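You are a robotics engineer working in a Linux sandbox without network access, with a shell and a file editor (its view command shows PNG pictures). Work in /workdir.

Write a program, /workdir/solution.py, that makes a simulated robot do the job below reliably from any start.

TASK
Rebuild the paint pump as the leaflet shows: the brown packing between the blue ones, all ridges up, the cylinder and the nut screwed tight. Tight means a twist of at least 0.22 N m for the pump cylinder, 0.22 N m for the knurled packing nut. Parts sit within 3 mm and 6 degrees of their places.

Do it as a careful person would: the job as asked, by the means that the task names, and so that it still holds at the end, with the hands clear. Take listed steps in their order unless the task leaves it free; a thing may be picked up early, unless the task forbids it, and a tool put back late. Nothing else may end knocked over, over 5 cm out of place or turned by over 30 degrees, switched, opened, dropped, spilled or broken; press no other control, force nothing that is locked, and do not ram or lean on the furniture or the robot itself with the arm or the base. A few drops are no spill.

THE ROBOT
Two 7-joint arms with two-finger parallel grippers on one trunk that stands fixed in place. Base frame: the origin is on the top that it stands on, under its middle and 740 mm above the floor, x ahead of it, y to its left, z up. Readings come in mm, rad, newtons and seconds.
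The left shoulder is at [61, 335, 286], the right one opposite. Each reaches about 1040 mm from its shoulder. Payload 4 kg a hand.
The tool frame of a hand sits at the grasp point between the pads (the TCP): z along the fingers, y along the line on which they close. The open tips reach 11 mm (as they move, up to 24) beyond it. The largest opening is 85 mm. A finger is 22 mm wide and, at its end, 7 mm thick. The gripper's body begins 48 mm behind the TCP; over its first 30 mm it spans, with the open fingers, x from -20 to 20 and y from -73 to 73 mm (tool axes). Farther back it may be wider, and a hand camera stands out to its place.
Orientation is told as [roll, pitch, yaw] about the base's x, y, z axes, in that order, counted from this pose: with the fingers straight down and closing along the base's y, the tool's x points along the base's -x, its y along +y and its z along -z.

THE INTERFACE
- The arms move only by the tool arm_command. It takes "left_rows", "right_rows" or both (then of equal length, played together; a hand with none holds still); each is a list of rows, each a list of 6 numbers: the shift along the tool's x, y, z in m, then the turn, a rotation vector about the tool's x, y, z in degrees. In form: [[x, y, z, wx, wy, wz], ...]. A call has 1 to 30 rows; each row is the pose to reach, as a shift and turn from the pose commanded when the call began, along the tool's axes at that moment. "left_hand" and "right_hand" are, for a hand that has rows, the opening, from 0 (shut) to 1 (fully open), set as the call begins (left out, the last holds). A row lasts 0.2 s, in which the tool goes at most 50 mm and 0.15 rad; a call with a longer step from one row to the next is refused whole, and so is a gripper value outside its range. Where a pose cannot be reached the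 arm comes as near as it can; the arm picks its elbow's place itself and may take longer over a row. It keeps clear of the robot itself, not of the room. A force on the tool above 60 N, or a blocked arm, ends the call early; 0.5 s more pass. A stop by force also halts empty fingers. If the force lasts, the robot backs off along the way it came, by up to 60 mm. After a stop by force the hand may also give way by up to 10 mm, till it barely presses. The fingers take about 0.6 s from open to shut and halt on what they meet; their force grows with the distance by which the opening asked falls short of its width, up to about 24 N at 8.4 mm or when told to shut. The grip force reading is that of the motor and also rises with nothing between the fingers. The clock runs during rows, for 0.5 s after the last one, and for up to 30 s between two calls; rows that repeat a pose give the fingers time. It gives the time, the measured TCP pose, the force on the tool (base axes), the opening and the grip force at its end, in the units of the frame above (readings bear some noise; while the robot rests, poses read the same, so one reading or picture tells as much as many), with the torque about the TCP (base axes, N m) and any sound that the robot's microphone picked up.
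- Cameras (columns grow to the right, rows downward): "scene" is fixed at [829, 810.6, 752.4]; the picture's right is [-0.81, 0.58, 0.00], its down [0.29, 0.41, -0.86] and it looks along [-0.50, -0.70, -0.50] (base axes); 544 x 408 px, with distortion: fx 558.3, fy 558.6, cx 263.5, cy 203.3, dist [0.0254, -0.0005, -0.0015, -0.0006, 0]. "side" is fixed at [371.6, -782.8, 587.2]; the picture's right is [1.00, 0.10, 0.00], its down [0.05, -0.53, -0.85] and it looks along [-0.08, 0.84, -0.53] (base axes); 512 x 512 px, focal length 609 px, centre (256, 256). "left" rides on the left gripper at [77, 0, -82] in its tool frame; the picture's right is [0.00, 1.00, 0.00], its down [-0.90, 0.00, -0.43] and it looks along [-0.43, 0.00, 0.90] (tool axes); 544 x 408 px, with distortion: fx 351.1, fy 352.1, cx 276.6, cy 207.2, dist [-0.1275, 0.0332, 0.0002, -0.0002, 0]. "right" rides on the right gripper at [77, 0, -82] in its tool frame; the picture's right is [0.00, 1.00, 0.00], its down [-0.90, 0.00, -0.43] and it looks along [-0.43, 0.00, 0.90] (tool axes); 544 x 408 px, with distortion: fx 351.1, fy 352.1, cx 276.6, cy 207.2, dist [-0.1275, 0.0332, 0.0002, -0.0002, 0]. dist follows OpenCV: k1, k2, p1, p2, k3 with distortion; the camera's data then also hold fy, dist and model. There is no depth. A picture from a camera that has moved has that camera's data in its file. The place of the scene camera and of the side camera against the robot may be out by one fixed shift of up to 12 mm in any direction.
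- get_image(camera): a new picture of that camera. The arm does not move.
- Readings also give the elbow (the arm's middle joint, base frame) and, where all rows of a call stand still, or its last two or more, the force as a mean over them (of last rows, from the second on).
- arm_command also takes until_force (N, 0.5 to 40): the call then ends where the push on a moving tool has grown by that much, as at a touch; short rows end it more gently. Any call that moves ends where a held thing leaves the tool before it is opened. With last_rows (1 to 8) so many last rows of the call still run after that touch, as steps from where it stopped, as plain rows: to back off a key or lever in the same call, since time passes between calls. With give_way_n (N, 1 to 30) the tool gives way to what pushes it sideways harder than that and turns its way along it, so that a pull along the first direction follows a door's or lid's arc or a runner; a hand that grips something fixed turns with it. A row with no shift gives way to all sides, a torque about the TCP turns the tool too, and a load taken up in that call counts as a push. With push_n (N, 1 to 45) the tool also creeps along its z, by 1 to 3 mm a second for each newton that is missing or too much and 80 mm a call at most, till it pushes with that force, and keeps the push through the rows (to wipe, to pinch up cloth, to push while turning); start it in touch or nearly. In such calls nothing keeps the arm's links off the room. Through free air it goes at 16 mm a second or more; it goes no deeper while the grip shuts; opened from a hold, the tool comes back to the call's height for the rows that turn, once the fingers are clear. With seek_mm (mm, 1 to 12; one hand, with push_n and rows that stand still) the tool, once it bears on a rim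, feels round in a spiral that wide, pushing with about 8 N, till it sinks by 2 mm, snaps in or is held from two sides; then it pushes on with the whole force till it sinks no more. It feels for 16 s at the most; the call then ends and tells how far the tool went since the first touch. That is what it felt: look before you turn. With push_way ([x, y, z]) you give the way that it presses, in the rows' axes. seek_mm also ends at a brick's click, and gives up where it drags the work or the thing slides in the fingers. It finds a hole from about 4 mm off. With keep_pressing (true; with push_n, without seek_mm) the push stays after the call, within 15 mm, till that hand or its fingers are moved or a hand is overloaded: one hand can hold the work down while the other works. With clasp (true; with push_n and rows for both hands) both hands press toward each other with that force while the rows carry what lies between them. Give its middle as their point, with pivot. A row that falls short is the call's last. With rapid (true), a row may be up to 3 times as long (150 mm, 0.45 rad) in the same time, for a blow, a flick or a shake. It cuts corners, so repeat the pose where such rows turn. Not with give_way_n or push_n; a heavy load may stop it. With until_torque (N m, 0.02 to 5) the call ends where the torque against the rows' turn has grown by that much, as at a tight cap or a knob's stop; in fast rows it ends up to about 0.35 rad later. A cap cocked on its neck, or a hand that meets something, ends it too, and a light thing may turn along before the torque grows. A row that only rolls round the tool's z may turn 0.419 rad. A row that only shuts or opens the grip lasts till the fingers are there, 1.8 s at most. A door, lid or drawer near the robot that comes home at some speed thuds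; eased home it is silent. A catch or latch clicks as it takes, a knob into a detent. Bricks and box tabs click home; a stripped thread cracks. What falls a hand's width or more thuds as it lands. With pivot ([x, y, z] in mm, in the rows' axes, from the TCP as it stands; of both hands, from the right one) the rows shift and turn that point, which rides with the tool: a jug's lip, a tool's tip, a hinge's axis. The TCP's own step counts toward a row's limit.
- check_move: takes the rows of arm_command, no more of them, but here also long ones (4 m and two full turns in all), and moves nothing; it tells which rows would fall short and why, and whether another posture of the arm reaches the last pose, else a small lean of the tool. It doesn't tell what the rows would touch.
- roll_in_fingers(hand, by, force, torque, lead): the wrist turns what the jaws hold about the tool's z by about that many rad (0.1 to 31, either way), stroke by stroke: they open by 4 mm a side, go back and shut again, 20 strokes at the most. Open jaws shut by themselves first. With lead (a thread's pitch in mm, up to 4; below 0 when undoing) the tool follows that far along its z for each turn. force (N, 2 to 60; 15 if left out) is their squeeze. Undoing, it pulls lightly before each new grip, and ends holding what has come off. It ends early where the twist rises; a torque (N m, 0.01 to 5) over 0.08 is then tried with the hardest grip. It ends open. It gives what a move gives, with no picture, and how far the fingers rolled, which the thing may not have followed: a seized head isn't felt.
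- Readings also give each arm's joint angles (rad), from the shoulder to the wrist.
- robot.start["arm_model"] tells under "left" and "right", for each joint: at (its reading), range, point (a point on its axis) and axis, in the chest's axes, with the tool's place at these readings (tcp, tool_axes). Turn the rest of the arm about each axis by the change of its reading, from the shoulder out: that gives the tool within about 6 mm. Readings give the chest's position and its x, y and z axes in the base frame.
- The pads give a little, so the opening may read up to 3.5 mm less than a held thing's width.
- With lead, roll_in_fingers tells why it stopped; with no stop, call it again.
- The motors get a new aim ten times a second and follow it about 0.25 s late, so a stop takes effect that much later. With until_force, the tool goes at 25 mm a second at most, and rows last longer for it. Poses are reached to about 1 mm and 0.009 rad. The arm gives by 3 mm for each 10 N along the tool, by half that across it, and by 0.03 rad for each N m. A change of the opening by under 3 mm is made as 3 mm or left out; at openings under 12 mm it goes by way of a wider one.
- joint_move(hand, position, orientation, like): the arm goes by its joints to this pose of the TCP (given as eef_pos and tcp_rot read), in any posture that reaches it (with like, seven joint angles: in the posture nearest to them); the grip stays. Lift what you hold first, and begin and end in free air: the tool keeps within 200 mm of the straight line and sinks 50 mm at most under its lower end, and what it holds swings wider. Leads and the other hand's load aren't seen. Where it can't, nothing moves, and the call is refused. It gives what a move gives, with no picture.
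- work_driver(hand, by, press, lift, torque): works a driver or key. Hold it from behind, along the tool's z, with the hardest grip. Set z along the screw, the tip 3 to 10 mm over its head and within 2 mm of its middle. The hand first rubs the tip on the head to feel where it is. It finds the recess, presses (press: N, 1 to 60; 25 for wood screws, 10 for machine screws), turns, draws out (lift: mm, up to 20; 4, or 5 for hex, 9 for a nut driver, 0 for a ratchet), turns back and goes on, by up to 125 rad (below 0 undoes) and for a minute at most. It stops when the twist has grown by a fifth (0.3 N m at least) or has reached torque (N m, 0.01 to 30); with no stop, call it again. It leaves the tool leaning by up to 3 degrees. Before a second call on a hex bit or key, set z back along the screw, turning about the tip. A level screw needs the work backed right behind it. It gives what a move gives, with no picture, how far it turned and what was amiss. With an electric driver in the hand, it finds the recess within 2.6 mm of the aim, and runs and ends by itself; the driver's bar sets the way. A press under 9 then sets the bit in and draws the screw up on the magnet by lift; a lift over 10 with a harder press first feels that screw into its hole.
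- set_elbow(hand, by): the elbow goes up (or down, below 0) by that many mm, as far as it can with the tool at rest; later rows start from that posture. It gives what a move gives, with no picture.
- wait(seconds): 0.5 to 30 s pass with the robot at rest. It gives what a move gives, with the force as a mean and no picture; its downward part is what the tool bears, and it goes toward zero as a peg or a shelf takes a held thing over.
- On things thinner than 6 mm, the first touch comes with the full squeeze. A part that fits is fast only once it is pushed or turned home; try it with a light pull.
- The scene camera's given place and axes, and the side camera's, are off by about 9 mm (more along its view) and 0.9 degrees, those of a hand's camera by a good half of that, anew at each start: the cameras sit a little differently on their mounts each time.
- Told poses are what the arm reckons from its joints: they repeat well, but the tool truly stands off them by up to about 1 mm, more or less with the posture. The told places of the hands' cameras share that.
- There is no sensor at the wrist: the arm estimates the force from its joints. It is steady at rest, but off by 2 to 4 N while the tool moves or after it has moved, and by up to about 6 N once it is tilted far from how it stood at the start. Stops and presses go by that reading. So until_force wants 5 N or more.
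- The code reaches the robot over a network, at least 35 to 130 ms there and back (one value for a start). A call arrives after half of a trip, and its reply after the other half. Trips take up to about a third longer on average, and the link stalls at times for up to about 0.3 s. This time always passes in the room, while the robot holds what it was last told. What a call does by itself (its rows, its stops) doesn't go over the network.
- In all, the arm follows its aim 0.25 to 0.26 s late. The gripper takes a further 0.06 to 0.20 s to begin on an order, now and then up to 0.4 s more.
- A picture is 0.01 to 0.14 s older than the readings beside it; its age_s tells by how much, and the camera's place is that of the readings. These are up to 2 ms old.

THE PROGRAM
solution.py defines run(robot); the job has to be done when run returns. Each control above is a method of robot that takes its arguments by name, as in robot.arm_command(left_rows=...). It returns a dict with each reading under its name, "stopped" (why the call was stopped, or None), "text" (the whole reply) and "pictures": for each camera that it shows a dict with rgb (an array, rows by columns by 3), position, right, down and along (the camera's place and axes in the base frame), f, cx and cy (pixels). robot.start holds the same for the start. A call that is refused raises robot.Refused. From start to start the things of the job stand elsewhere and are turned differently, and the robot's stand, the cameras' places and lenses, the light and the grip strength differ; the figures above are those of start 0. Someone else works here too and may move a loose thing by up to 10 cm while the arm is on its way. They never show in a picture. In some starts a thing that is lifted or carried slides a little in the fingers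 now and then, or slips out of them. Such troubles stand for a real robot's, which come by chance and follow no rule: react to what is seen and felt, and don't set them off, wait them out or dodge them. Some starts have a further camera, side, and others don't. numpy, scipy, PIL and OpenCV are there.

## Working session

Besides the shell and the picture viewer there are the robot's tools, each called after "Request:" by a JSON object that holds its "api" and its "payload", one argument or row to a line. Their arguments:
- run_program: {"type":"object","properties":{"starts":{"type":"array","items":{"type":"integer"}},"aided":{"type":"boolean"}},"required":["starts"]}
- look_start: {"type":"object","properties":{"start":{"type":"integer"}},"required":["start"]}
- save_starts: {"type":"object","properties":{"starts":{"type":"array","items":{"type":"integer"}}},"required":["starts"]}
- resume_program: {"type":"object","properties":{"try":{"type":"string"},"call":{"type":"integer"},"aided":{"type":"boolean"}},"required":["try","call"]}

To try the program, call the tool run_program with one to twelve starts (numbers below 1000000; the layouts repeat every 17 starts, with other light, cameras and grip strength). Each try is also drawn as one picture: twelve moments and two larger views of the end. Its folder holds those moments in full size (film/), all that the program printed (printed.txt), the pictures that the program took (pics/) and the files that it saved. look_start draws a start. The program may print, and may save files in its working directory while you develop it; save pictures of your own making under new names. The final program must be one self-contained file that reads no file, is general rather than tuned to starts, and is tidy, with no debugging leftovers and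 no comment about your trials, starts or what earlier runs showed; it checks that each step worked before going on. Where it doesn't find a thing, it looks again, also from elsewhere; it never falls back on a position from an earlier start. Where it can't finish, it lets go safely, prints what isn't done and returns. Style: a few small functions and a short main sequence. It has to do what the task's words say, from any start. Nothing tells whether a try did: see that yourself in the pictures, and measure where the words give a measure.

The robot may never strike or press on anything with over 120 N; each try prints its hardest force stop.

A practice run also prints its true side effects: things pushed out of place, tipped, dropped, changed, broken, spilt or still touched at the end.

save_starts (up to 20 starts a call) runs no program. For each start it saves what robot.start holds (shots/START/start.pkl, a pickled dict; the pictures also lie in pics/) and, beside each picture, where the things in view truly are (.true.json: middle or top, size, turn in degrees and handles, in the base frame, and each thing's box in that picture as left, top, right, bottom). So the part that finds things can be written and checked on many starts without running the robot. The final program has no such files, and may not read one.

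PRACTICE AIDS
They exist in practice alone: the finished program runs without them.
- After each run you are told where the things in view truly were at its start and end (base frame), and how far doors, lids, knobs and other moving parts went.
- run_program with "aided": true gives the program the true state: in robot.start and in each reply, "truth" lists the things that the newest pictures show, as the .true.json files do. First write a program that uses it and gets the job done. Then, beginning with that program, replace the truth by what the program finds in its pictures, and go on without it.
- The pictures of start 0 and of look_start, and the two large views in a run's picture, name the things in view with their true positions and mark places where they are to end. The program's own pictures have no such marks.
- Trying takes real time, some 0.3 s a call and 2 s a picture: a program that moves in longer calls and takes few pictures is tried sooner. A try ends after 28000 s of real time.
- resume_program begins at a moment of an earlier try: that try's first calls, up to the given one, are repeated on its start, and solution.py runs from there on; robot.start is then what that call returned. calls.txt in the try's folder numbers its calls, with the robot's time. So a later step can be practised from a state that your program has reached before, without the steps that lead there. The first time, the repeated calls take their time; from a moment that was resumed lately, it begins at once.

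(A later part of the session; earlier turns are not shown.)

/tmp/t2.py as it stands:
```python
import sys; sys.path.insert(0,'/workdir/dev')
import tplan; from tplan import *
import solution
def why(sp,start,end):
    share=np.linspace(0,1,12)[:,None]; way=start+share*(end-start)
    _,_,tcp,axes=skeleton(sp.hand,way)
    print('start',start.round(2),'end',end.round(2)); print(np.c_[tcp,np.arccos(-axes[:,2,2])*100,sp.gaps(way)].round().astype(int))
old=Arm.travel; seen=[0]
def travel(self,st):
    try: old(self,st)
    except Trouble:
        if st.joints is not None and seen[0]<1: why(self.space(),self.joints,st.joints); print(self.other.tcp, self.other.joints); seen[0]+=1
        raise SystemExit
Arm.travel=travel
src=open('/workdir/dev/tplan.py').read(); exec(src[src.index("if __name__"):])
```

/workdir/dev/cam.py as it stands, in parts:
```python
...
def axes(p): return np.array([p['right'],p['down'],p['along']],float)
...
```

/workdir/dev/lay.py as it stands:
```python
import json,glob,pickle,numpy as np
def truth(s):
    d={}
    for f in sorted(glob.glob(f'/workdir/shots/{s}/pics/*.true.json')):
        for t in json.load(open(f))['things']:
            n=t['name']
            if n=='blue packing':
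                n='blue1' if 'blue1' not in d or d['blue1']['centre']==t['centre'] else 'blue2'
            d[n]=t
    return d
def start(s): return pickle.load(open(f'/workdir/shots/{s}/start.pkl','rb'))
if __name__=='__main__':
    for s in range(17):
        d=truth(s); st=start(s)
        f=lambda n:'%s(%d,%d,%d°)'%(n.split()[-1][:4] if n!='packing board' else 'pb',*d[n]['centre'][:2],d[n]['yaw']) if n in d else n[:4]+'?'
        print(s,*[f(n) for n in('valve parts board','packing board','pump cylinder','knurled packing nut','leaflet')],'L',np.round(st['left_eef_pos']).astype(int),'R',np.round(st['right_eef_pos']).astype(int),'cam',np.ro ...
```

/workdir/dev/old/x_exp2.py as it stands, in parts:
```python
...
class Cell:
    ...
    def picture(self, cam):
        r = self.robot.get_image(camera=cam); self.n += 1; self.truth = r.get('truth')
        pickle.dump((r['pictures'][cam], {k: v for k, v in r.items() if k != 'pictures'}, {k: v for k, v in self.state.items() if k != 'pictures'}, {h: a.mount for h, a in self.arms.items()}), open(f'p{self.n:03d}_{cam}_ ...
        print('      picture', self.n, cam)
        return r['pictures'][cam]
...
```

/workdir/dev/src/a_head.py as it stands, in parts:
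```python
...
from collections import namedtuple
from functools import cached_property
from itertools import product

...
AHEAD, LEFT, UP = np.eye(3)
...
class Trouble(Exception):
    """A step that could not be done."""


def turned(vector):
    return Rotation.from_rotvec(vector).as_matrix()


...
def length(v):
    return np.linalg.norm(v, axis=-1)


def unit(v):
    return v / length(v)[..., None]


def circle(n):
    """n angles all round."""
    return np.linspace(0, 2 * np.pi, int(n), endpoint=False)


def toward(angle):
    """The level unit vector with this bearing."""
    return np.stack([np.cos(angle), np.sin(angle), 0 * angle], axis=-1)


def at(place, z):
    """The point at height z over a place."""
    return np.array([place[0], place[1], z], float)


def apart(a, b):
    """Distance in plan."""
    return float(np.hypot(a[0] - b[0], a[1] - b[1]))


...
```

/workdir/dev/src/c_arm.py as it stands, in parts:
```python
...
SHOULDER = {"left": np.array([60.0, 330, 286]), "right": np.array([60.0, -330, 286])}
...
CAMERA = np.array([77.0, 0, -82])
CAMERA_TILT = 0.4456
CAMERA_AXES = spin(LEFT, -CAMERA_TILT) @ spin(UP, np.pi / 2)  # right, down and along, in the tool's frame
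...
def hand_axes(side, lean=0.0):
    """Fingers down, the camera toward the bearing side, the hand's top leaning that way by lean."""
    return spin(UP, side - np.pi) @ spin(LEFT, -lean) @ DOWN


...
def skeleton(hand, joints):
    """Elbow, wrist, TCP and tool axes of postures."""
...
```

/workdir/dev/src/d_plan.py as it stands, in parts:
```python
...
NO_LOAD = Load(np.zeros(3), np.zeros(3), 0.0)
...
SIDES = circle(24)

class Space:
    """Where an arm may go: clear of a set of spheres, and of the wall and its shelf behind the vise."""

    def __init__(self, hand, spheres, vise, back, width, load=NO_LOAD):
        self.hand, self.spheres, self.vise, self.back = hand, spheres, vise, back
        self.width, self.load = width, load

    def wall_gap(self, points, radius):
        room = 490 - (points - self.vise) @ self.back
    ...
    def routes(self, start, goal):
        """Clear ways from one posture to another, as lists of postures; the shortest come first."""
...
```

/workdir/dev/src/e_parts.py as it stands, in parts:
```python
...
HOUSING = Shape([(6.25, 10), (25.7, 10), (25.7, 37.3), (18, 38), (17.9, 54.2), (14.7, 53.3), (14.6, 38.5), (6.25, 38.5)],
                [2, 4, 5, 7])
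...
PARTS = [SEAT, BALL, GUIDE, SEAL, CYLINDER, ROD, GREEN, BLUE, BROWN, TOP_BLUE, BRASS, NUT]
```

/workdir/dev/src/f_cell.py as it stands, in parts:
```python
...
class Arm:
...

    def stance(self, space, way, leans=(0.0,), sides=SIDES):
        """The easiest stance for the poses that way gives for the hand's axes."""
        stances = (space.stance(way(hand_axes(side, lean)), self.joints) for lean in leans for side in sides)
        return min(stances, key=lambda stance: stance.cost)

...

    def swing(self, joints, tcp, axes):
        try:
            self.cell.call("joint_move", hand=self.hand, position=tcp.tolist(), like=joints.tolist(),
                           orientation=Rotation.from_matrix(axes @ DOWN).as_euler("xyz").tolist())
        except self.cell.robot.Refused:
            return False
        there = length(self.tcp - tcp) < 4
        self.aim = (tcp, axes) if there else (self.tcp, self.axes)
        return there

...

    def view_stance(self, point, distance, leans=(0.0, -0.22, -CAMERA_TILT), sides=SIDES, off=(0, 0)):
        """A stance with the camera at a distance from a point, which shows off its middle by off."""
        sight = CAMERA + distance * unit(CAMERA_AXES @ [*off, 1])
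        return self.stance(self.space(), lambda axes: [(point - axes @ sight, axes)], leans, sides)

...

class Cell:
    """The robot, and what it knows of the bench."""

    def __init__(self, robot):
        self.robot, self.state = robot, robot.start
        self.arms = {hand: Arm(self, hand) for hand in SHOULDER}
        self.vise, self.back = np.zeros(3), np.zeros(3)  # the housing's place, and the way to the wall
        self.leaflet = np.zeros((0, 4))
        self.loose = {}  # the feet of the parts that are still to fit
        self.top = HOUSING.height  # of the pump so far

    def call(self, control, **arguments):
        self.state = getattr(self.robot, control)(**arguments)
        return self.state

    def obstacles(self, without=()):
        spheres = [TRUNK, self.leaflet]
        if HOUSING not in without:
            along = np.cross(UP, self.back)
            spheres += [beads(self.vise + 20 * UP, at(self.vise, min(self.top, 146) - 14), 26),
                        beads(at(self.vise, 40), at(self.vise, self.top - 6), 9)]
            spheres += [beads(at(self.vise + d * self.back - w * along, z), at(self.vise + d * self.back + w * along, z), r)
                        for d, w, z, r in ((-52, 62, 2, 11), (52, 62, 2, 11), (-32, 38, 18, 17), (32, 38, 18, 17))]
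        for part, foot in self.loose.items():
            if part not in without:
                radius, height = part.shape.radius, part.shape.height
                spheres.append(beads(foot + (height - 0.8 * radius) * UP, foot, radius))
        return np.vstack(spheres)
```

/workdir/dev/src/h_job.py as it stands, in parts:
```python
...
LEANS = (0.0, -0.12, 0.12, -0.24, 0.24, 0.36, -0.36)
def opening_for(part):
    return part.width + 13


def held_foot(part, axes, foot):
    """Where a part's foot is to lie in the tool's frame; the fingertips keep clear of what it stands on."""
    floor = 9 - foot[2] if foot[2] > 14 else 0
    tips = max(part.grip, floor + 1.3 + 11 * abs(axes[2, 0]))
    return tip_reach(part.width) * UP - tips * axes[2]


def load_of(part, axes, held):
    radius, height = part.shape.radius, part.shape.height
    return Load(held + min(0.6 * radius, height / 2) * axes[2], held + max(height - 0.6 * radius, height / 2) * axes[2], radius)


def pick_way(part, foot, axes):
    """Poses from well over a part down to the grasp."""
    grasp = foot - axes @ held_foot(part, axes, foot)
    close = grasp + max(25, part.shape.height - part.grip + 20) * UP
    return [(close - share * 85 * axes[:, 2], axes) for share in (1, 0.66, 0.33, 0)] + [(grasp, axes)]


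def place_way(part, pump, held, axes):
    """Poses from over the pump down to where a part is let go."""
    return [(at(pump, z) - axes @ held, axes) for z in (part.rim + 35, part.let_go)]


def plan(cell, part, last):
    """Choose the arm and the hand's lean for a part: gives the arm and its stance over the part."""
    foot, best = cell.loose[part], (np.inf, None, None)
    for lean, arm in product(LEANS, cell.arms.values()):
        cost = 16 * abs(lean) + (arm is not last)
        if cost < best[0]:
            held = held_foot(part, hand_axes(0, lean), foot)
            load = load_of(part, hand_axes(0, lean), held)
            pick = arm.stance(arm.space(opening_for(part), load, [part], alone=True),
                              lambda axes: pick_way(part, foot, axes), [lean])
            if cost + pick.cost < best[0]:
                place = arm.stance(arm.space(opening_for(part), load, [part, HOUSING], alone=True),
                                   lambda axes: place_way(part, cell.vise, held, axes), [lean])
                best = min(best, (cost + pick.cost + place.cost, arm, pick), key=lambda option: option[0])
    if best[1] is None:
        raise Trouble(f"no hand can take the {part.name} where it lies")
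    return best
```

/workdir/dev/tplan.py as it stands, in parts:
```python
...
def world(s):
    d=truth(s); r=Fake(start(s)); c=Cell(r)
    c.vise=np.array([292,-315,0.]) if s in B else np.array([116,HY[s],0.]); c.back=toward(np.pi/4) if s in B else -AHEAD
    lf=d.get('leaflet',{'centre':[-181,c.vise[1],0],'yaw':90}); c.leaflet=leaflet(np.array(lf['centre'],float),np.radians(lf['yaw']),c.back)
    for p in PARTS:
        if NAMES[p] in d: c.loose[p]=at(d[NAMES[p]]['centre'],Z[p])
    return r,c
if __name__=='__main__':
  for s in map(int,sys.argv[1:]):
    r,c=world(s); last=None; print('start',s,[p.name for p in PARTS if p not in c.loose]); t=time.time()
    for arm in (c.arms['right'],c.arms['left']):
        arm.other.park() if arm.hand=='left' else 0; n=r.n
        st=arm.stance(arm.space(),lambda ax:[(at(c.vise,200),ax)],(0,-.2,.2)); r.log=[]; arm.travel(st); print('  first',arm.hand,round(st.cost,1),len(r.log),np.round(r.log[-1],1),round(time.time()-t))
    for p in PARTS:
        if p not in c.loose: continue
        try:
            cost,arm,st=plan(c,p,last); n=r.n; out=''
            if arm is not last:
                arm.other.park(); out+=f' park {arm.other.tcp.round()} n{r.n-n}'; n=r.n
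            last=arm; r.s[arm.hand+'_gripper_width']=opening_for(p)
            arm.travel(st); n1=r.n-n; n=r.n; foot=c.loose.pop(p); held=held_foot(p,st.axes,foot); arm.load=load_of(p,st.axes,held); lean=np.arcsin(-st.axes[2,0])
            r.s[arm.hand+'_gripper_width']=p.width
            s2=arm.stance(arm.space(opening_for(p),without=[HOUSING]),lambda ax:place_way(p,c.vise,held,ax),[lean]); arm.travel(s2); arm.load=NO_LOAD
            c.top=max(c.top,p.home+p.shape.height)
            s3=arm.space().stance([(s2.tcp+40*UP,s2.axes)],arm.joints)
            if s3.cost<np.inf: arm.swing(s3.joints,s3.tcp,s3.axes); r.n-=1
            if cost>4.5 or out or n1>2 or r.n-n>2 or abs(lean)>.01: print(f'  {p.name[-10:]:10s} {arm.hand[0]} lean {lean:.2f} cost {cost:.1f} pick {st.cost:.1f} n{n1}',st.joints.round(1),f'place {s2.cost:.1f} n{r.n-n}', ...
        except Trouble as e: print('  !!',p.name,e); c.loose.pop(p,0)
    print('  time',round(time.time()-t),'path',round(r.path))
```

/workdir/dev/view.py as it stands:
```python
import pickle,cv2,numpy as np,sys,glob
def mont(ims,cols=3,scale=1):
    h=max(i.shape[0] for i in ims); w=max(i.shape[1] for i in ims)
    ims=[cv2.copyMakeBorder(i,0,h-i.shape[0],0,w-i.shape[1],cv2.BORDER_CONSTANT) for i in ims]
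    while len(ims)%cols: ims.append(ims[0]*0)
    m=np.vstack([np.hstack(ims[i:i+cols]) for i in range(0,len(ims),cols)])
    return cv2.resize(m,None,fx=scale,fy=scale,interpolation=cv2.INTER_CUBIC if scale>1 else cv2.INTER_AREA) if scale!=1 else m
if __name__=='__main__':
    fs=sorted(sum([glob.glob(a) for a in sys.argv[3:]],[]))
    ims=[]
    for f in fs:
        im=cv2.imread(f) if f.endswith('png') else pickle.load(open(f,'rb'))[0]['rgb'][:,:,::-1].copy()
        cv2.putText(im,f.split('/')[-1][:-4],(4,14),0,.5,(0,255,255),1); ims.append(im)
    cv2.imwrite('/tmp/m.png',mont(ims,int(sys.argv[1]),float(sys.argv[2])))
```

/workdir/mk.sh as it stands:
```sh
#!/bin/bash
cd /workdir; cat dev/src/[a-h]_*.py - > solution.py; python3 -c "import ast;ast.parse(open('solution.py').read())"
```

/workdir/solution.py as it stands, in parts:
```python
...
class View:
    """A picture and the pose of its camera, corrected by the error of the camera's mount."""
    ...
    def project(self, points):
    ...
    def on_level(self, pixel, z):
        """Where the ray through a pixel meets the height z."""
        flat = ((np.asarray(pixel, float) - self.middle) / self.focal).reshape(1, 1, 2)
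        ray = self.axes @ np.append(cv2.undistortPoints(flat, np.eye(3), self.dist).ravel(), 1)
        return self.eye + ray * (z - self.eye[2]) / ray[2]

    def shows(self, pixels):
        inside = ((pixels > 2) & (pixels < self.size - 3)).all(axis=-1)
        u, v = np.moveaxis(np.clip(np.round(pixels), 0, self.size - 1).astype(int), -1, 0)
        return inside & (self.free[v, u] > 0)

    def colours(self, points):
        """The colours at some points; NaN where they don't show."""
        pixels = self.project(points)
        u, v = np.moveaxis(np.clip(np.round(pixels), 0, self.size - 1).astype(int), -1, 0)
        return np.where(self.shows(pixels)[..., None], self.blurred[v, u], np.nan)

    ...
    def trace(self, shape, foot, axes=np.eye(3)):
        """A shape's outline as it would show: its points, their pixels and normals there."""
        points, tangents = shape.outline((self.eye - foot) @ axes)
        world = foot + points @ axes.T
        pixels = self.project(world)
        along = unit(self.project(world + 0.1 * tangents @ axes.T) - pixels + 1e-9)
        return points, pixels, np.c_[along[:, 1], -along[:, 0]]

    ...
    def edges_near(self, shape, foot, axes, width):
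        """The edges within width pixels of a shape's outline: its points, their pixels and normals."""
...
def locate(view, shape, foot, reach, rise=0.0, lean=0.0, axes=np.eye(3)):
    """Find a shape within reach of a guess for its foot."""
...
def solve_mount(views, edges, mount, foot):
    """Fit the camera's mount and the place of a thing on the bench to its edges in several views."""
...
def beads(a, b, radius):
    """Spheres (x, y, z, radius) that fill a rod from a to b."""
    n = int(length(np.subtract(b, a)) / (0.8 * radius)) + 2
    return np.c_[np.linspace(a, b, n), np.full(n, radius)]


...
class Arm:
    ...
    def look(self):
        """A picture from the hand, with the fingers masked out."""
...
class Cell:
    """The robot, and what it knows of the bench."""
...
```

View /tmp/m.png

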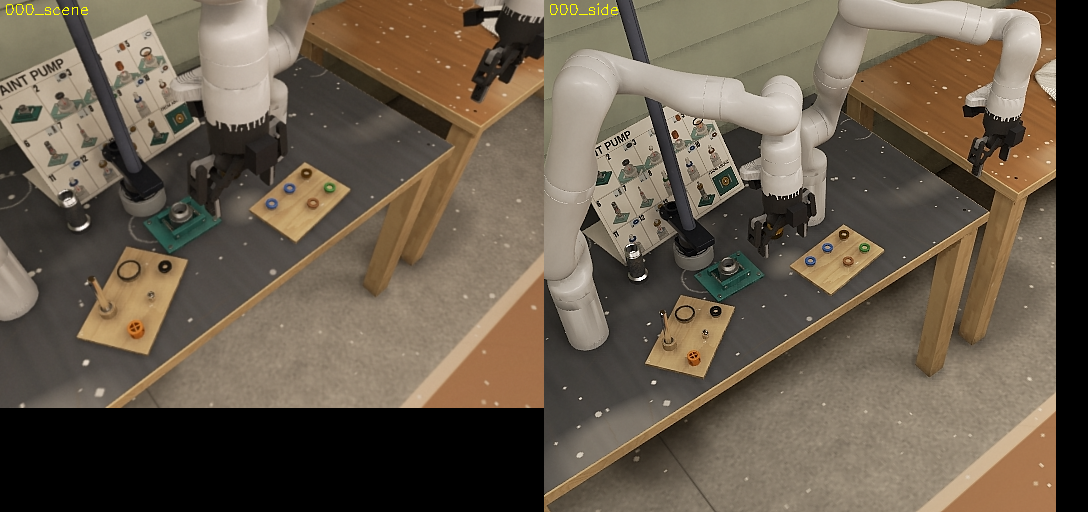

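```bash
cd /workdir && python3 - <<'E'
p='/workdir/dev/src/f_cell.py'; s=open(p).read()
i=s.index('    def stance(self, space, way'); j=s.index('    def swing(self')
s=s[:i]+'''    def stances(self, space, way, leans=(0.0,), sides=SIDES):
        """The stances for the poses that way gives for the hand's axes, the easiest first."""
        return ranked(space.stance(way(hand_axes(side, lean)), self.joints) for lean in leans for side in sides)

    def travel(self, stances):
        """Go by the joints, round all that is in the way, to the first stance that can be reached."""
        for stance in stances[:4]:
            for _ in range(3):
                start = self.joints
                for route in islice(self.space().routes(start, stance.joints), 4):
                    if all(self.swing(q, *skeleton(self.hand, q)[2:]) for q in route[:-1]) and \\
                            self.swing(stance.joints, stance.tcp, stance.axes):
                        return stance
                    if length(self.joints - start) > 0.05:
                        break
                if length(self.joints - start) <= 0.05:
                    break
        raise NoWay(f"the {self.hand} arm finds no clear way")

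'''+s[j:]
i=s.index('    def view_stance('); j=s.index('class Cell')
s=s[:i]+'''    def viewpoints(self, point, distance, leans=(0.0, -0.22, -CAMERA_TILT), sides=SIDES, off=(0, 0)):
        """Stances with the camera at a distance from a point, which shows off its middle by off."""
        sight = CAMERA + distance * unit(CAMERA_AXES @ [*off, 1])
        return self.stances(self.space(), lambda axes: [(point - axes @ sight, axes)], leans, sides)

    def park(self):
        """Stand out of the other arm's way to the work that is left."""
        def nearness(tcp):
            return (max(320 - min(apart(tcp, p) for p in lanes), 0) / 30) ** 2

        work = np.array([self.cell.vise, *self.cell.loose.values()])
        lanes = np.linspace(work, SHOULDER[self.other.hand], 6).reshape(-1, 3)
        if nearness(self.tcp) > 0.5:
            space, stances = self.space(), []
            for radius, side in product((280, 380, 480), np.linspace(-1.8, 1.8, 13)):
                tcp = at(SHOULDER[self.hand] + radius * toward(side), 320)
                stances += self.stances(space, lambda axes: [(tcp, axes)], sides=side + np.array([-1.3, 0, 1.3]))[:1]
            self.travel(ranked(s._replace(cost=s.cost + nearness(s.tcp)) for s in stances))


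'''+s[j:]
open(p,'w').write(s)
p='/workdir/dev/src/a_head.py'; s=open(p).read()
s=s.replace("import product","import islice, product")
s=s.replace('''    """A step that could not be done."""
''','''    """A step that could not be done."""


class NoWay(Trouble):
    """An arm can't get to a place."""
''')
open(p,'w').write(s)
p='/workdir/dev/src/d_plan.py'; s=open(p).read()
s=s.replace('''class Space:''','''def ranked(stances):
    return sorted((stance for stance in stances if stance.cost < np.inf), key=lambda stance: stance.cost)


class Space:''')
open(p,'w').write(s)
p='/workdir/dev/src/h_job.py'; s=open(p).read()
i=s.index('def plan(')
s=s[:i]+'''def plans(cell, part):
    """The ways to take a part so that it can be fitted, best first, as an arm and its stances over the part."""
    foot, found = cell.loose[part], []
    for lean, arm in product(LEANS, cell.arms.values()):
        held = held_foot(part, hand_axes(0, lean), foot)
        load = load_of(part, hand_axes(0, lean), held)
        picks = arm.stances(arm.space(opening_for(part), load, [part], alone=True),
                            lambda axes: pick_way(part, foot, axes), [lean])
        places = picks and arm.stances(arm.space(opening_for(part), load, [part, HOUSING], alone=True),
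                                       lambda axes: place_way(part, cell.vise, held, axes), [lean])
        if places:
            found.append((16 * abs(lean) + (arm is not cell.busy) + picks[0].cost + places[0].cost, arm, picks))
    return [plan[1:] for plan in sorted(found, key=lambda plan: plan[0])]
'''
open(p,'w').write(s)
p='/workdir/dev/src/f_cell.py'; s=open(p).read()
s=s.replace("        self.top = HOUSING.height  # of the pump so far\n","        self.top = HOUSING.height  # of the pump so far\n        self.busy = None  # the arm that worked last\n")
open(p,'w').write(s)
p='/workdir/dev/tplan.py'; s=open(p).read()
i=s.index("if __name__")
s=s[:i]+'''if __name__=='__main__':
  for s in map(int,sys.argv[1:]):
    r,c=world(s); last=None; print('start',s,[p.name for p in PARTS if p not in c.loose]); t=time.time()
    for arm in (c.arms['right'],c.arms['left']):
        arm.other.park() if arm.hand=='left' else 0; n=r.n
        st=arm.stances(arm.space(),lambda ax:[(at(c.vise,200),ax)],(0,-.2,.2)); r.log=[]; st=arm.travel(st); c.busy=arm
    for p in PARTS:
        if p not in c.loose: continue
        try:
            arm,sts=plans(c,p)[0]; n=r.n; out=''
            if arm is not c.busy:
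                arm.other.park(); out+=f' park {arm.other.tcp.round()} n{r.n-n}'; n=r.n
            c.busy=arm; r.s[arm.hand+'_gripper_width']=opening_for(p)
            st=arm.travel(sts); n1=r.n-n; n=r.n; foot=c.loose.pop(p); held=held_foot(p,st.axes,foot); arm.load=load_of(p,st.axes,held); lean=np.arcsin(-st.axes[2,0])
            r.s[arm.hand+'_gripper_width']=p.width
            s2=arm.travel(arm.stances(arm.space(opening_for(p),without=[HOUSING]),lambda ax:place_way(p,c.vise,held,ax),[lean])); arm.load=NO_LOAD
            c.top=max(c.top,p.home+p.shape.height)
            s3=arm.space().stance([(s2.tcp+40*UP,s2.axes)],arm.joints)
            if s3.cost<np.inf: arm.swing(s3.joints,s3.tcp,s3.axes); r.n-=1
            if st.cost+s2.cost>4.5 or st is not sts[0] or n1>2 or r.n-n>2 or abs(lean)>.01: print(f'  {p.name[-10:]:10s} {arm.hand[0]} lean {lean:.2f} pick {st.cost:.1f} n{n1}',st.joints.round(1),f'place {s2.cost:.1f} n{r.n-n}',s2.joints.round(1),out)
        except Trouble as e: print('  !!',p.name,e); c.loose.pop(p,0)
    print('  time',round(time.time()-t),'path',round(r.path))
'''
open(p,'w').write(s)
E
./mk.sh </dev/null; (timeout 560 python3 -u dev/tplan.py 3 4 5 7 9 11 0 1 > /tmp/a.txt 2>&1 &) ; timeout 560 python3 -u dev/tplan.py 13 2 6 8 10 12 14 15 16 > /tmp/b.txt 2>&1; sleep 15; cat /tmp/a.txt /tmp/b.txt
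```

```text
start 3 []
  valve seat l lean 0.12 pick 1.7 n1 [-1.6 -0.7 -2.7  1.3 -0.5  1.1 -1.6] place 0.9 n1 [-1.8 -1.1 -2.6  0.7 -0.6  1.4 -1.5] 
  valve ball l lean 0.12 pick 2.0 n1 [-1.6 -0.6 -2.9  1.4 -0.3  1.1 -1.2] place 1.1 n1 [-1.8 -1.1 -2.6  0.7 -0.6  1.4 -1.5] 
  ball guide r lean 0.36 pick 5.6 n2 [-1.8 -0.4  2.   2.3  0.6  1.1 -0. ] place 1.4 n2 [ 0.   0.4  0.   2.1 -0.   1.  -0. ]  park [291. 172. 320.] n2
  time 19 path 33
start 4 []
  ball guide l lean 0.24 pick 7.3 n1 [-1.5 -0.7 -2.9  1.5 -0.3  1.2 -0.5] place 1.2 n1 [-1.8 -1.  -2.6  0.9 -0.7  1.3 -1.6] 
  time 15 path 26
start 5 []
  valve seat l lean -0.00 pick 3.3 n1 [-1.6 -0.7 -2.9  1.4  3.  -1.1  0.8] place 1.6 n1 [-1.8 -1.2 -2.5  0.6  2.6 -1.5  0.8] 
  valve ball l lean -0.00 pick 4.3 n1 [-1.5 -0.5 -2.9  1.7  3.  -1.  -0.5] place 1.8 n1 [-1.8 -1.2 -2.5  0.6  2.6 -1.5 -0.5] 
  ball guide l lean -0.00 pick 7.8 n1 [-1.4 -0.4 -2.8  1.9  3.  -0.9  0.3] place 2.1 n1 [-1.8 -1.1 -2.5  0.6  2.6 -1.5  0.3] 
  time 15 path 26
start 7 []
  valve seat l lean -0.00 pick 3.3 n1 [-1.6 -0.7 -2.9  1.3 -0.2  1.1 -0.8] place 1.2 n1 [-1.8 -1.1 -2.7  0.6 -0.4  1.4 -0.8] 
  valve ball l lean 0.12 pick 1.8 n1 [-1.5 -0.7 -2.9  1.4 -0.2  1.2 -0.5] place 1.2 n1 [-1.8 -1.1 -2.6  0.7 -0.6  1.4 -1.5] 
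  ball guide r lean 0.36 pick 3.9 n2 [-1.6 -0.3  2.2  2.3  0.6  1.   0.3] place 1.4 n2 [0.3 0.4 0.  2.2 0.2 0.9 0.3]  park [291. 172. 320.] n2
  time 16 path 33
start 9 []
  ball guide l lean -0.00 pick 4.0 n1 [-1.4 -0.5 -2.8  1.8 -0.2  0.9 -1.1] place 1.6 n1 [-1.8 -1.1 -2.7  0.6 -0.4  1.5 -1.1] 
  time 15 path 29
start 11 []
  valve seat l lean 0.24 pick 2.0 n1 [-1.5 -0.7 -2.7  1.5 -0.6  1.  -1.7] place 0.9 n1 [-1.8 -1.  -2.6  0.9 -0.7  1.3 -1.6] 
  valve ball l lean -0.00 pick 3.5 n1 [-1.5 -0.6 -2.9  1.5 -0.2  1.  -0.9] place 1.3 n1 [-1.8 -1.1 -2.7  0.6 -0.4  1.4 -0.8] 
  ball guide r lean -0.12 pick 7.3 n3 [-0.4 -0.4 -1.8  2.3 -0.4  0.9 -2.2] place 0.9 n2 [-1.9 -0.4 -1.9  2.4 -0.4  0.7 -1.5]  park [291. 172. 320.] n2
  time 16 path 33
start 0 []
  rass gland l lean 0.12 pick 0.5 n1 [ 0.8  0.2 -0.   2.3  0.   0.8  0.2] place 0.5 n1 [1.5 0.4 0.  1.6 0.  1.3 0.4] 
  time 23 path 24
start 1 []
  ball guide l lean 0.12 pick 1.5 n1 [ 1.1  0.9  0.   0.9 -0.1  1.3 -1.6] place 1.2 n1 [ 1.3  0.4 -0.   2.1 -0.2  0.7 -1.2] 
  p cylinder l lean 0.12 pick 2.4 n1 [ 1.4  0.6 -0.5  1.4  0.4  1.2  1.7] place 3.5 n1 [ 1.3  0.2 -0.   2.  -0.1  0.9 -1.2] 
  acking nut r lean 0.12 pick 5.0 n1 [ 1.2  0.7 -0.7  1.7  0.5  1.1 -0.3] place 0.4 n2 [ 1.   0.2 -0.5  1.8  0.1  1.3 -0.2] 
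  time 17 path 34
start 13 []
  ball guide l lean 0.12 pick 1.3 n1 [ 1.1  0.7  0.   1.3 -0.1  1.2 -1.3] place 0.6 n1 [ 1.3  0.3 -0.   2.2 -0.2  0.6 -1.4] 
  reen gland r lean -0.12 pick 1.2 n2 [ 1.2  1.  -0.   0.7 -0.1  1.3  0.6] place 0.7 n1 [ 1.4  0.1  0.   1.9 -0.1  1.   0.5]  park [198. 684. 320.] n2
  acking nut r lean 0.12 pick 3.0 n1 [ 1.2  0.7 -0.7  1.5  0.6  1.1  1.8] place 0.6 n2 [ 1.1  0.3 -0.5  1.8  0.2  1.2  0.9] 
  time 19 path 33
start 2 []
  acking nut r lean 0.12 pick 1.4 n1 [ 1.4  0.6 -0.3  1.7  0.2  1.1 -0.2] place 0.4 n1 [ 1.3  0.   0.   2.  -0.   1.2 -0. ] 
  time 19 path 28
start 6 []
  ball guide l lean 0.12 pick 1.7 n2 [ 1.2  1.   0.   0.8 -0.1  1.5 -0.9] place 1.2 n2 [ 1.3  0.3 -0.   2.2 -0.2  0.7 -1.1] 
  time 17 path 31
start 8 []
  ball guide l lean -0.12 pick 3.4 n2 [ 1.2  1.1 -0.3  0.4  0.2  1.6  1.3] place 1.3 n1 [ 0.8  0.6 -0.8  1.9  0.4  0.9  1.6] 
  piston rod l lean -0.12 pick 1.9 n2 [ 1.3  0.8 -0.2  0.8  0.1  1.4  0.1] place 0.6 n2 [ 1.4  0.1 -0.   1.7 -0.   1.1  0.2] 
  acking nut r lean 0.36 pick 0.9 n1 [ 1.4  0.7 -0.   1.5 -0.1  1.3 -0.3] place 0.3 n1 [ 1.3  0.3  0.   1.8 -0.1  1.4 -0.2] 
  time 17 path 33
start 10 []
  ball guide l lean -0.24 pick 1.8 n1 [ 1.1  1.1 -0.3  0.6  0.1  1.4  1.1] place 1.1 n1 [ 0.8  0.6 -0.6  1.9  0.1  0.8  1.7] 
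  piston rod l lean -0.12 pick 1.3 n2 [ 1.3  0.9 -0.2  0.6  0.1  1.5  0.1] place 0.7 n2 [ 1.4  0.1 -0.   1.7 -0.   1.1  0.2] 
  reen gland l lean 0.12 pick 0.7 n1 [ 0.7  0.2 -0.   2.3  0.   0.8  0.3] place 0.5 n1 [ 1.5  0.4 -0.   1.6  0.   1.3  0.4] 
  ue packing l lean 0.12 pick 0.4 n1 [ 1.1  0.2 -0.   2.3 -0.   0.8 -0. ] place 0.4 n2 [ 1.4  0.4 -0.   1.6 -0.   1.3 -0.1] 
  !! brass gland the right arm finds no clear way
  acking nut r lean 0.36 pick 7.2 n3 [ 1.5  0.7  0.2  1.6 -0.2  1.3 -0.2] place 0.3 n2 [ 1.6  0.3  0.5  1.8 -0.2  1.4 -0.2] 
  time 28 path 29
start 12 []
  ball guide l lean 0.12 pick 2.2 n1 [ 1.2  1.1  0.   0.6 -0.1  1.5 -1.8] place 1.3 n1 [ 1.3  0.4 -0.   2.1 -0.2  0.7 -1.2] 
  piston rod l lean 0.24 pick 2.2 n1 [ 1.3  0.8  0.   0.7 -0.2  1.5 -1.8] place 0.6 n1 [ 1.2  0.1 -0.   1.8 -0.2  1.3 -1.4] 
  acking nut r lean -0.00 pick 7.8 n1 [ 1.6  0.5  0.   1.8 -0.   0.9  0. ] place 0.2 n2 [ 1.4  0.1  0.   1.9 -0.   1.1 -0.1] 
  time 18 path 28
start 14 []
  ball guide l lean 0.12 pick 1.8 n1 [ 1.2  0.9  0.2  0.8 -0.3  1.4 -1.6] place 1.2 n1 [ 1.3  0.4 -0.   2.1 -0.2  0.7 -1.2] 
  time 18 path 30
start 15 []
  ball guide r lean 0.24 pick 0.8 n1 [-1.1  0.2 -0.6  2.3 -0.   0.9 -0.6] place 0.7 n1 [ 0.7  0.3 -0.4  2.3 -0.1  0.7 -1.1]  park [519. 472. 320.] n1
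  piston rod l lean -0.12 pick 2.9 n3 [ 1.4  0.9  0.   0.5 -0.1  1.6  0.5] place 0.6 n2 [ 1.4  0.1 -0.   1.7 -0.1  1.2  0.5] 
  time 22 path 33
start 16 []
  ball guide r lean 0.12 pick 1.7 n1 [ 1.8 -0.3  2.   2.3  0.2  0.9 -0.8] place 0.8 n1 [ 2.   0.3  1.   2.3 -0.6  0.7 -0.8]  park [540. 330. 320.] n1
  !! black seal the left arm finds no clear way
  !! pump cylinder the left arm finds no clear way
  !! piston rod the left arm finds no clear way
  time 50 path 23
```

```bash
cd /workdir && sed -i 's/    try: old(self,st)/    try: return old(self,st)/; s/if st.joints is not None and seen\[0\]<1: why(self.space(),self.joints,st.joints)/if seen[0]<1: print(self.hand,len(st)); why(self.space(),self.joints,st[0].joints)/; s/np.arccos(-axes\[:,2,2\])/np.arccos(-.99999*axes[:,2,2])/' /tmp/t2.py; timeout 200 python3 /tmp/t2.py 10 | tail -16 & timeout 200 python3 /tmp/t2.py 16 >/tmp/b.txt; wait; tail -16 /tmp/b.txt
```

```text
  ue packing l lean 0.12 pick 0.4 n1 [ 1.1  0.2 -0.   2.3 -0.   0.8 -0. ] place 0.4 n2 [ 1.4  0.4 -0.   1.6 -0.   1.3 -0.1] 
right 24
start [ 0.26  0.11  2.17  1.88 -0.1   1.33  1.44] end [ 1.51  0.66  0.23  1.44 -0.16  1.06  1.37]
[[  -4 -603  320    0  244   60  230  145   58  287  135  250]
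 [  81 -632  332    8  261   60  254  190   58  285  147  262]
 [ 177 -635  338   15  278   60  279  240   58  279  158  268]
 [ 277 -606  339   21  295   60  303  293   58  270  168  269]
 [ 368 -545  332   25  312   60  327  342   58  257  177  262]
 [ 441 -455  319   27  326   60  351  385   58  241  185  249]
 [ 486 -343  298   28  214   60  329  417   58  205  191  228]
 [ 496 -217  272   26   97   60  218  436   58   94  195  202]
 [ 466  -90  242   22  -13  -38  115  441   58  -11  197  172]
 [ 398   27  211   17  -40  -36   83  432   58  -27  197  141]
 [ 294  123  181    9   65   60  175  409   58   59  195  111]
 [ 163  187  154    0   -4   11  122  374   58  -10  191   84]]
[456.16  58.97 320.  ] [0.6  0.41 0.   1.29 0.   1.44 0.  ]
  ball guide r lean 0.12 pick 1.7 n1 [ 1.8 -0.3  2.   2.3  0.2  0.9 -0.8] place 0.8 n1 [ 2.   0.3  1.   2.3 -0.6  0.7 -0.8]  park [540. 330. 320.] n1
left 9
start [-0.19  0.42 -0.3   1.29  0.12  1.44 -0.1 ] end [ 1.29  1.04 -0.17  0.67  0.05  1.52 -0.86]
[[ 540  330  320    0  273   60  325  433   58  286  230  250]
 [ 555  268  310    2  219   60  270  451   58  235  251  240]
 [ 562  202  299    3  162   60  213  467   58  181  272  229]
 [ 559  133  286    5  101   60  155  478   58  123  291  216]
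 [ 545   64  273    6   37   16  101  485   58   62  307  203]
 [ 522   -4  258    7  -26  -36   58  488   58   -1  321  188]
 [ 488  -69  242    8  -78  -75   40  486   58  -68  332  172]
 [ 444 -131  225    9  -55  -46   75  479   58  -73  340  155]
 [ 391 -187  208   10   10   17  135  468   58  -29  344  138]
 [ 329 -236  189   11   82   60  202  452   58   21  346  119]
 [ 260 -277  170   11   73   60  127  432   58   32  344  100]
 [ 184 -307  149   12   17   26   75  409   58  -26  339   79]]
[456.16 -58.97 320.  ] [ 0.95  0.46  0.58  1.29 -0.24  1.46 -1.09]
```

```bash
cd /workdir && python3 - <<'E'
p='/workdir/dev/src/f_cell.py'; s=open(p).read()
i=s.index('    def park(self)'); j=s.index('class Cell')
s=s[:i]+'''    def park(self):
        """Stand out of the other arm's way to the work that is left."""
        def nearness(tcp):
            return sum((max(room - min(apart(tcp, p) for p in places), 0) / 40) ** 2 for places, room in (
                ([self.cell.vise, *self.cell.loose.values()], 340), ([SHOULDER[self.other.hand]], 760)))

        if nearness(self.tcp) > 0.5:
            space, stances = self.space(), []
            for radius, side in product((280, 380, 480), np.linspace(-1.5, 1.5, 11)):
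                tcp = at(SHOULDER[self.hand] + radius * toward(side), 320)
                stances += self.stances(space, lambda axes: [(tcp, axes)], sides=side + np.array([-1.3, 0, 1.3]))[:1]
            self.travel(ranked(s._replace(cost=s.cost + nearness(s.tcp)) for s in stances))


'''+s[j:]
open(p,'w').write(s)
E
./mk.sh </dev/null; (timeout 560 python3 -u dev/tplan.py 3 4 5 7 9 11 0 1 > /tmp/a.txt 2>&1 &) ; timeout 560 python3 -u dev/tplan.py 13 2 6 8 10 12 14 15 16 > /tmp/b.txt 2>&1; sleep 1; cat /tmp/a.txt /tmp/b.txt | grep -E 'start|!!|park|time' | cut -c1-200
```

```text
start 3 []
  ball guide r lean 0.36 pick 5.9 n2 [-1.8 -0.4  2.   2.3  0.6  1.1 -0. ] place 1.4 n2 [ 0.   0.4  0.   2.1 -0.   1.  -0. ]  park [291. 172. 320.] n2
  time 18 path 33
start 4 []
  time 15 path 27
start 5 []
  time 15 path 27
start 7 []
  ball guide r lean 0.36 pick 4.2 n2 [-1.6 -0.3  2.2  2.3  0.6  1.   0.3] place 1.4 n2 [0.3 0.4 0.  2.2 0.2 0.9 0.3]  park [291. 172. 320.] n2
  time 16 path 34
start 9 []
  time 16 path 31
start 11 []
  time 15 path 28
start 0 []
  time 23 path 25
start 1 []
  time 17 path 34
start 13 []
  reen gland r lean -0.12 pick 1.2 n2 [ 1.2  1.  -0.   0.7 -0.1  1.3  0.6] place 0.7 n1 [ 1.4  0.1  0.   1.9 -0.1  1.   0.5]  park [198. 684. 320.] n2
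  time 18 path 33
start 2 []
  time 18 path 28
start 6 []
  time 18 path 31
start 8 []
  time 17 path 33
start 10 []
  time 19 path 32
start 12 []
  time 18 path 29
start 14 []
  time 18 path 30
start 15 []
  ball guide r lean 0.24 pick 0.8 n1 [-1.1  0.2 -0.6  2.3 -0.   0.9 -0.6] place 0.7 n1 [ 0.7  0.3 -0.4  2.3 -0.1  0.7 -1.1]  park [519. 472. 320.] n1
  time 21 path 34
start 16 []
  ball guide r lean 0.12 pick 1.7 n1 [ 1.8 -0.3  2.   2.3  0.2  0.9 -0.8] place 0.8 n1 [ 2.   0.3  1.   2.3 -0.6  0.7 -0.8]  park [540. 330. 320.] n1
  black seal l lean 0.12 pick 2.5 n1 [ 1.3  1.  -0.2  0.7  0.1  1.5 -0.9] place 0.7 n2 [ 1.2  0.5 -0.3  1.8  0.1  0.9 -0.9]  park [ 540. -330.  320.] n1
  time 18 path 33
```

```bash
cd /workdir && cat > dev/log.py <<'E'


import pickle as _pickle, time as _time, traceback as _tb
np.set_printoptions(precision=2, suppress=True, linewidth=220)
_LOG = open('log.txt', 'w', buffering=1)
def note(*a): print('   #', *a, file=_LOG)
class _Logged:
    def __init__(s, r):
        s.r, s.start, s.Refused, s.n, s.k, s.t0, s.state, s.h, s.truth = r, r.start, r.Refused, 0, 0, _time.time(), r.start, 'left', r.start.get('truth')
        _pickle.dump(dict(r.start), open('start.pkl', 'wb'))
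    def get_image(s, camera):
        r = s.r.get_image(camera=camera); s.n += 1; s.k += 1; s.truth = r.get('truth')
        m = {h: a.mount for h, a in _CELL[0].arms.items()}
        _pickle.dump((r['pictures'][camera], {k: v for k, v in r.items() if k != 'pictures'}, {k: v for k, v in s.state.items() if k != 'pictures'}, m), open(f'p{s.n:03d}_{camera}_.pkl', 'wb'))
        print(f'{s.k:4d} picture', s.n, camera, file=_LOG); return r
    def __getattr__(s, name):
        def f(**k):
            try: r = getattr(s.r, name)(**k)
            except s.Refused as e:
                print('     REFUSED', name, str(e)[:300], {a: np.round(b, 2).tolist() for a, b in k.items() if a in ('position', 'orientation', 'like')}, file=_LOG); raise
            s.state = r; s.k += 1
            h = s.h = k.get('hand') or ('left' if 'left_rows' in k else 'right' if 'right_rows' in k else s.h)
            extra = [l for l in r['text'].split('\n') if l.strip() and not l.startswith(('left_', 'right_', 'chest', 'clock', 'left joints allow', 'right joints allow'))]
            like = ['like', np.round(np.array(k['like']) - r[h + '_joint angles'], 1).tolist()] if 'like' in k and np.abs(np.array(k['like']) - r[h + '_joint angles']).max() > .15 else []
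            print(f"{s.k:4d} {_time.time()-s.t0:5.0f} {r['clock']:6.1f} {name[:5]} {h[0]}", r[h+'_eef_pos'], np.round(r[h+'_tcp_rot'],2).tolist(), 'w', r[h+'_gripper_width'], r[h+'_finger_force'], 'F', r[h+'_force'], 'q', np.round(r[h+'_joint angles'], 1).tolist(), *like, *[e[:160] for e in extra], file=_LOG)
            return r
        return f
_CELL = []
_init = Cell.__init__
def _cinit(self, robot):
    _CELL.append(self); _init(self, robot)
Cell.__init__ = _cinit
_run = run
def run(robot):
    try: _run(_Logged(robot))
    except Exception: print(_tb.format_exc()[-900:]); note(_tb.format_exc())
E
cat > mk.sh <<'E'
#!/bin/bash
# ./mk.sh [dev]  : build solution.py from the sources (+ stdin); dev adds the logging wrapper
cd /workdir; cat dev/src/[a-h]_*.py - > /tmp/sol.py
if [ "$1" = dev ]; then cat /tmp/sol.py dev/log.py > solution.py; else grep -v '^ *note(' /tmp/sol.py > solution.py; fi
python3 -c "import ast;ast.parse(open('solution.py').read())"
E
cat > dev/src/g_survey.py <<'E'


# ---------------------------------------------------------------- finding things

def is_teal(colours):
    red, green, blue = np.moveaxis(colours, -1, 0)
    return (green > 1.3 * red) & (blue > 1.1 * red) & (green > blue)


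def vise_guess(view):
    """The place of the largest teal patch in a picture."""
    count, _, stats, middles = cv2.connectedComponentsWithStats(is_teal(view.blurred).astype(np.uint8))
    return at(view.on_level(middles[1 + stats[1:, cv2.CC_STAT_AREA].argmax()], 12), 0) if count > 1 else None


def plate_bearing(view, vise):
    """The bearing of the short sides of the vise's plate, which stands square to the bench."""
    def share(side, margin):
        steps = np.linspace(-1, 1, 21)[:, None]
        deep, long = (57 + margin) * toward(side), (70 + margin) * toward(side + np.pi / 2)
        rim = np.vstack([steps * deep + long, steps * deep - long, steps * long + deep, steps * long - deep])
        return is_teal(view.colours(at(vise, 8) + rim)).mean()

    return max(circle(360)[:180], key=lambda side: sum(share(side, -m) - share(side, m) for m in (2, 4, 7)))


def calibrate(arm):
    """Look at the empty housing from several sides to learn how the camera sits and where the pump is."""
    def stances(side, distance, turn, off):
        return arm.viewpoints(at(foot, 45), distance, (0.0, 0.15), [side + turn], off)

    tour = ((300, 0, (0, 0)), (250, -0.9, (0.4, -0.3)), (160, -0.9, (-0.3, -0.1)),
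            (260, 0.9, (-0.4, -0.3)), (170, 0.9, (0.35, -0.1)), (160, 0, (0, 0)))
    foot, views, edges = arm.cell.vise, [], []
    side = min(SIDES, key=lambda side: sum(min([s.cost for s in stances(side, *stop)] + [20]) for stop in tour))
    for stop in tour:
        with suppress(NoWay):
            arm.travel(stances(side, *stop))
            view = arm.look()
            fix = locate(view, HOUSING, foot, 15 if views else 35, rise=16 if len(views) < 2 else 4)
            if fix.score > 0.5:
                views.append(view)
                edges.append(view.edges_near(HOUSING, fix.foot, fix.axes, 2))
                arm.mount, foot, misfit = solve_mount(views, edges, arm.mount, foot)
            note('cal', fix.foot, round(fix.score, 2), arm.mount[:3], np.degrees(arm.mount[3:]), foot, views and round(misfit, 3))
    if len(views) < 4 or misfit > 0.6:
        raise Trouble(f"the {arm.hand} camera can't make out the housing")
    arm.mount, arm.pump, _ = solve_mount(views, [v.edges_near(HOUSING, foot, np.eye(3), 1.5) for v in views], arm.mount, foot)
    note('calibrated', arm.hand, arm.mount[:3], np.degrees(arm.mount[3:]), arm.pump, _)
    return views
E
sed -i 's/^from functools import cached_property/from contextlib import suppress\nfrom functools import cached_property/' dev/src/a_head.py
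./mk.sh dev <<'E'


def run(robot):
    cell = Cell(robot)
    cell.vise = vise_guess(View(robot.start["pictures"]["scene"]))
    arm = min(cell.arms.values(), key=lambda arm: apart(SHOULDER[arm.hand], cell.vise) + apart(arm.tcp, cell.vise))
    arm.travel(arm.viewpoints(cell.vise, 430))
    view = arm.look()
    fix = locate(view, HOUSING, cell.vise, 70, rise=12)
    side = plate_bearing(view, fix.foot)
    note('vise', cell.vise, fix.foot, fix.score, np.degrees(side))
    cell.vise = at(fix.foot, 0)
    cell.back = back = toward(np.pi / 4) if cell.vise[0] > 200 else -AHEAD
    al = np.cross(UP, back)
    cell.leaflet = np.vstack([beads(at(cell.vise + back * (175 + z * .58) - al * 260, z), at(cell.vise + back * (175 + z * .58) + al * 260, z), 16) for z in np.arange(0, 266, 26.)])
    arm.other.park()
    for s in (-1, 1):
        arm.travel(arm.viewpoints(cell.vise + s * 230 * al, 430))
        arm.look()
    calibrate(arm)
    cell.vise = arm.pump
    arm.park()
    calibrate(arm.other)
    arm.other.park()
    print(arm.hand, arm.pump, arm.other.pump)
E
cat > dev/dv.py <<'E'
import sys,glob,pickle,json; sys.path.insert(0,'/workdir'); sys.path.insert(0,'/workdir/dev')
import types
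S=types.ModuleType('S'); exec(''.join(open(f).read() for f in sorted(glob.glob('/workdir/dev/src/[a-h]_*.py'))),S.__dict__); S.note=lambda *a:print('   #',*a)
globals().update({k:v for k,v in S.__dict__.items() if not k.startswith('__')})
from view import mont
np.set_printoptions(precision=2,suppress=True,linewidth=200)
def rundir(run): return glob.glob(f'/workdir/runs/{run:03d}_*')[0]
def load(run,k,mount=None):
    f=glob.glob(f'{rundir(run)}/p{k:03d}_*.pkl')[0]; p,r,s,m=pickle.load(open(f,'rb')); h=f.split('_')[-2]
    if h not in SHOULDER: return View(p)
    class R:
        def get_image(self,camera): return {'pictures':{camera:p}}
    class C: state=s; robot=R()
    a=Arm(C(),h); a.mount=m[h] if mount is None else mount[h] if isinstance(mount,dict) else mount
    v=a.look(); v.truth=r.get('truth'); v.hand=h; v.mounts=m; v.state=s; return v
def show(v,items,centre,half=40,sc=4,gamma=1):
    u,w=np.round(v.project(centre)).astype(int)
    im=cv2.getRectSubPix(v.rgb[:,:,::-1].copy(),(2*half+1,2*half+1),(float(u),float(w)))
    im=cv2.resize(im,None,fx=sc,fy=sc,interpolation=cv2.INTER_CUBIC)
    if gamma!=1: im=((im/255.)**gamma*255).astype(np.uint8)
    for sh,fx in items:
        _,px,_=v.trace(sh,fx[0],fx[1]); px=px[v.shows(px)]
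        for q in (px-[u-half,w-half]+.5)*sc-.5: cv2.circle(im,tuple(np.round(q).astype(int).tolist()),1,(255,0,255),-1)
    return im
E
```

```text
(no output)
```

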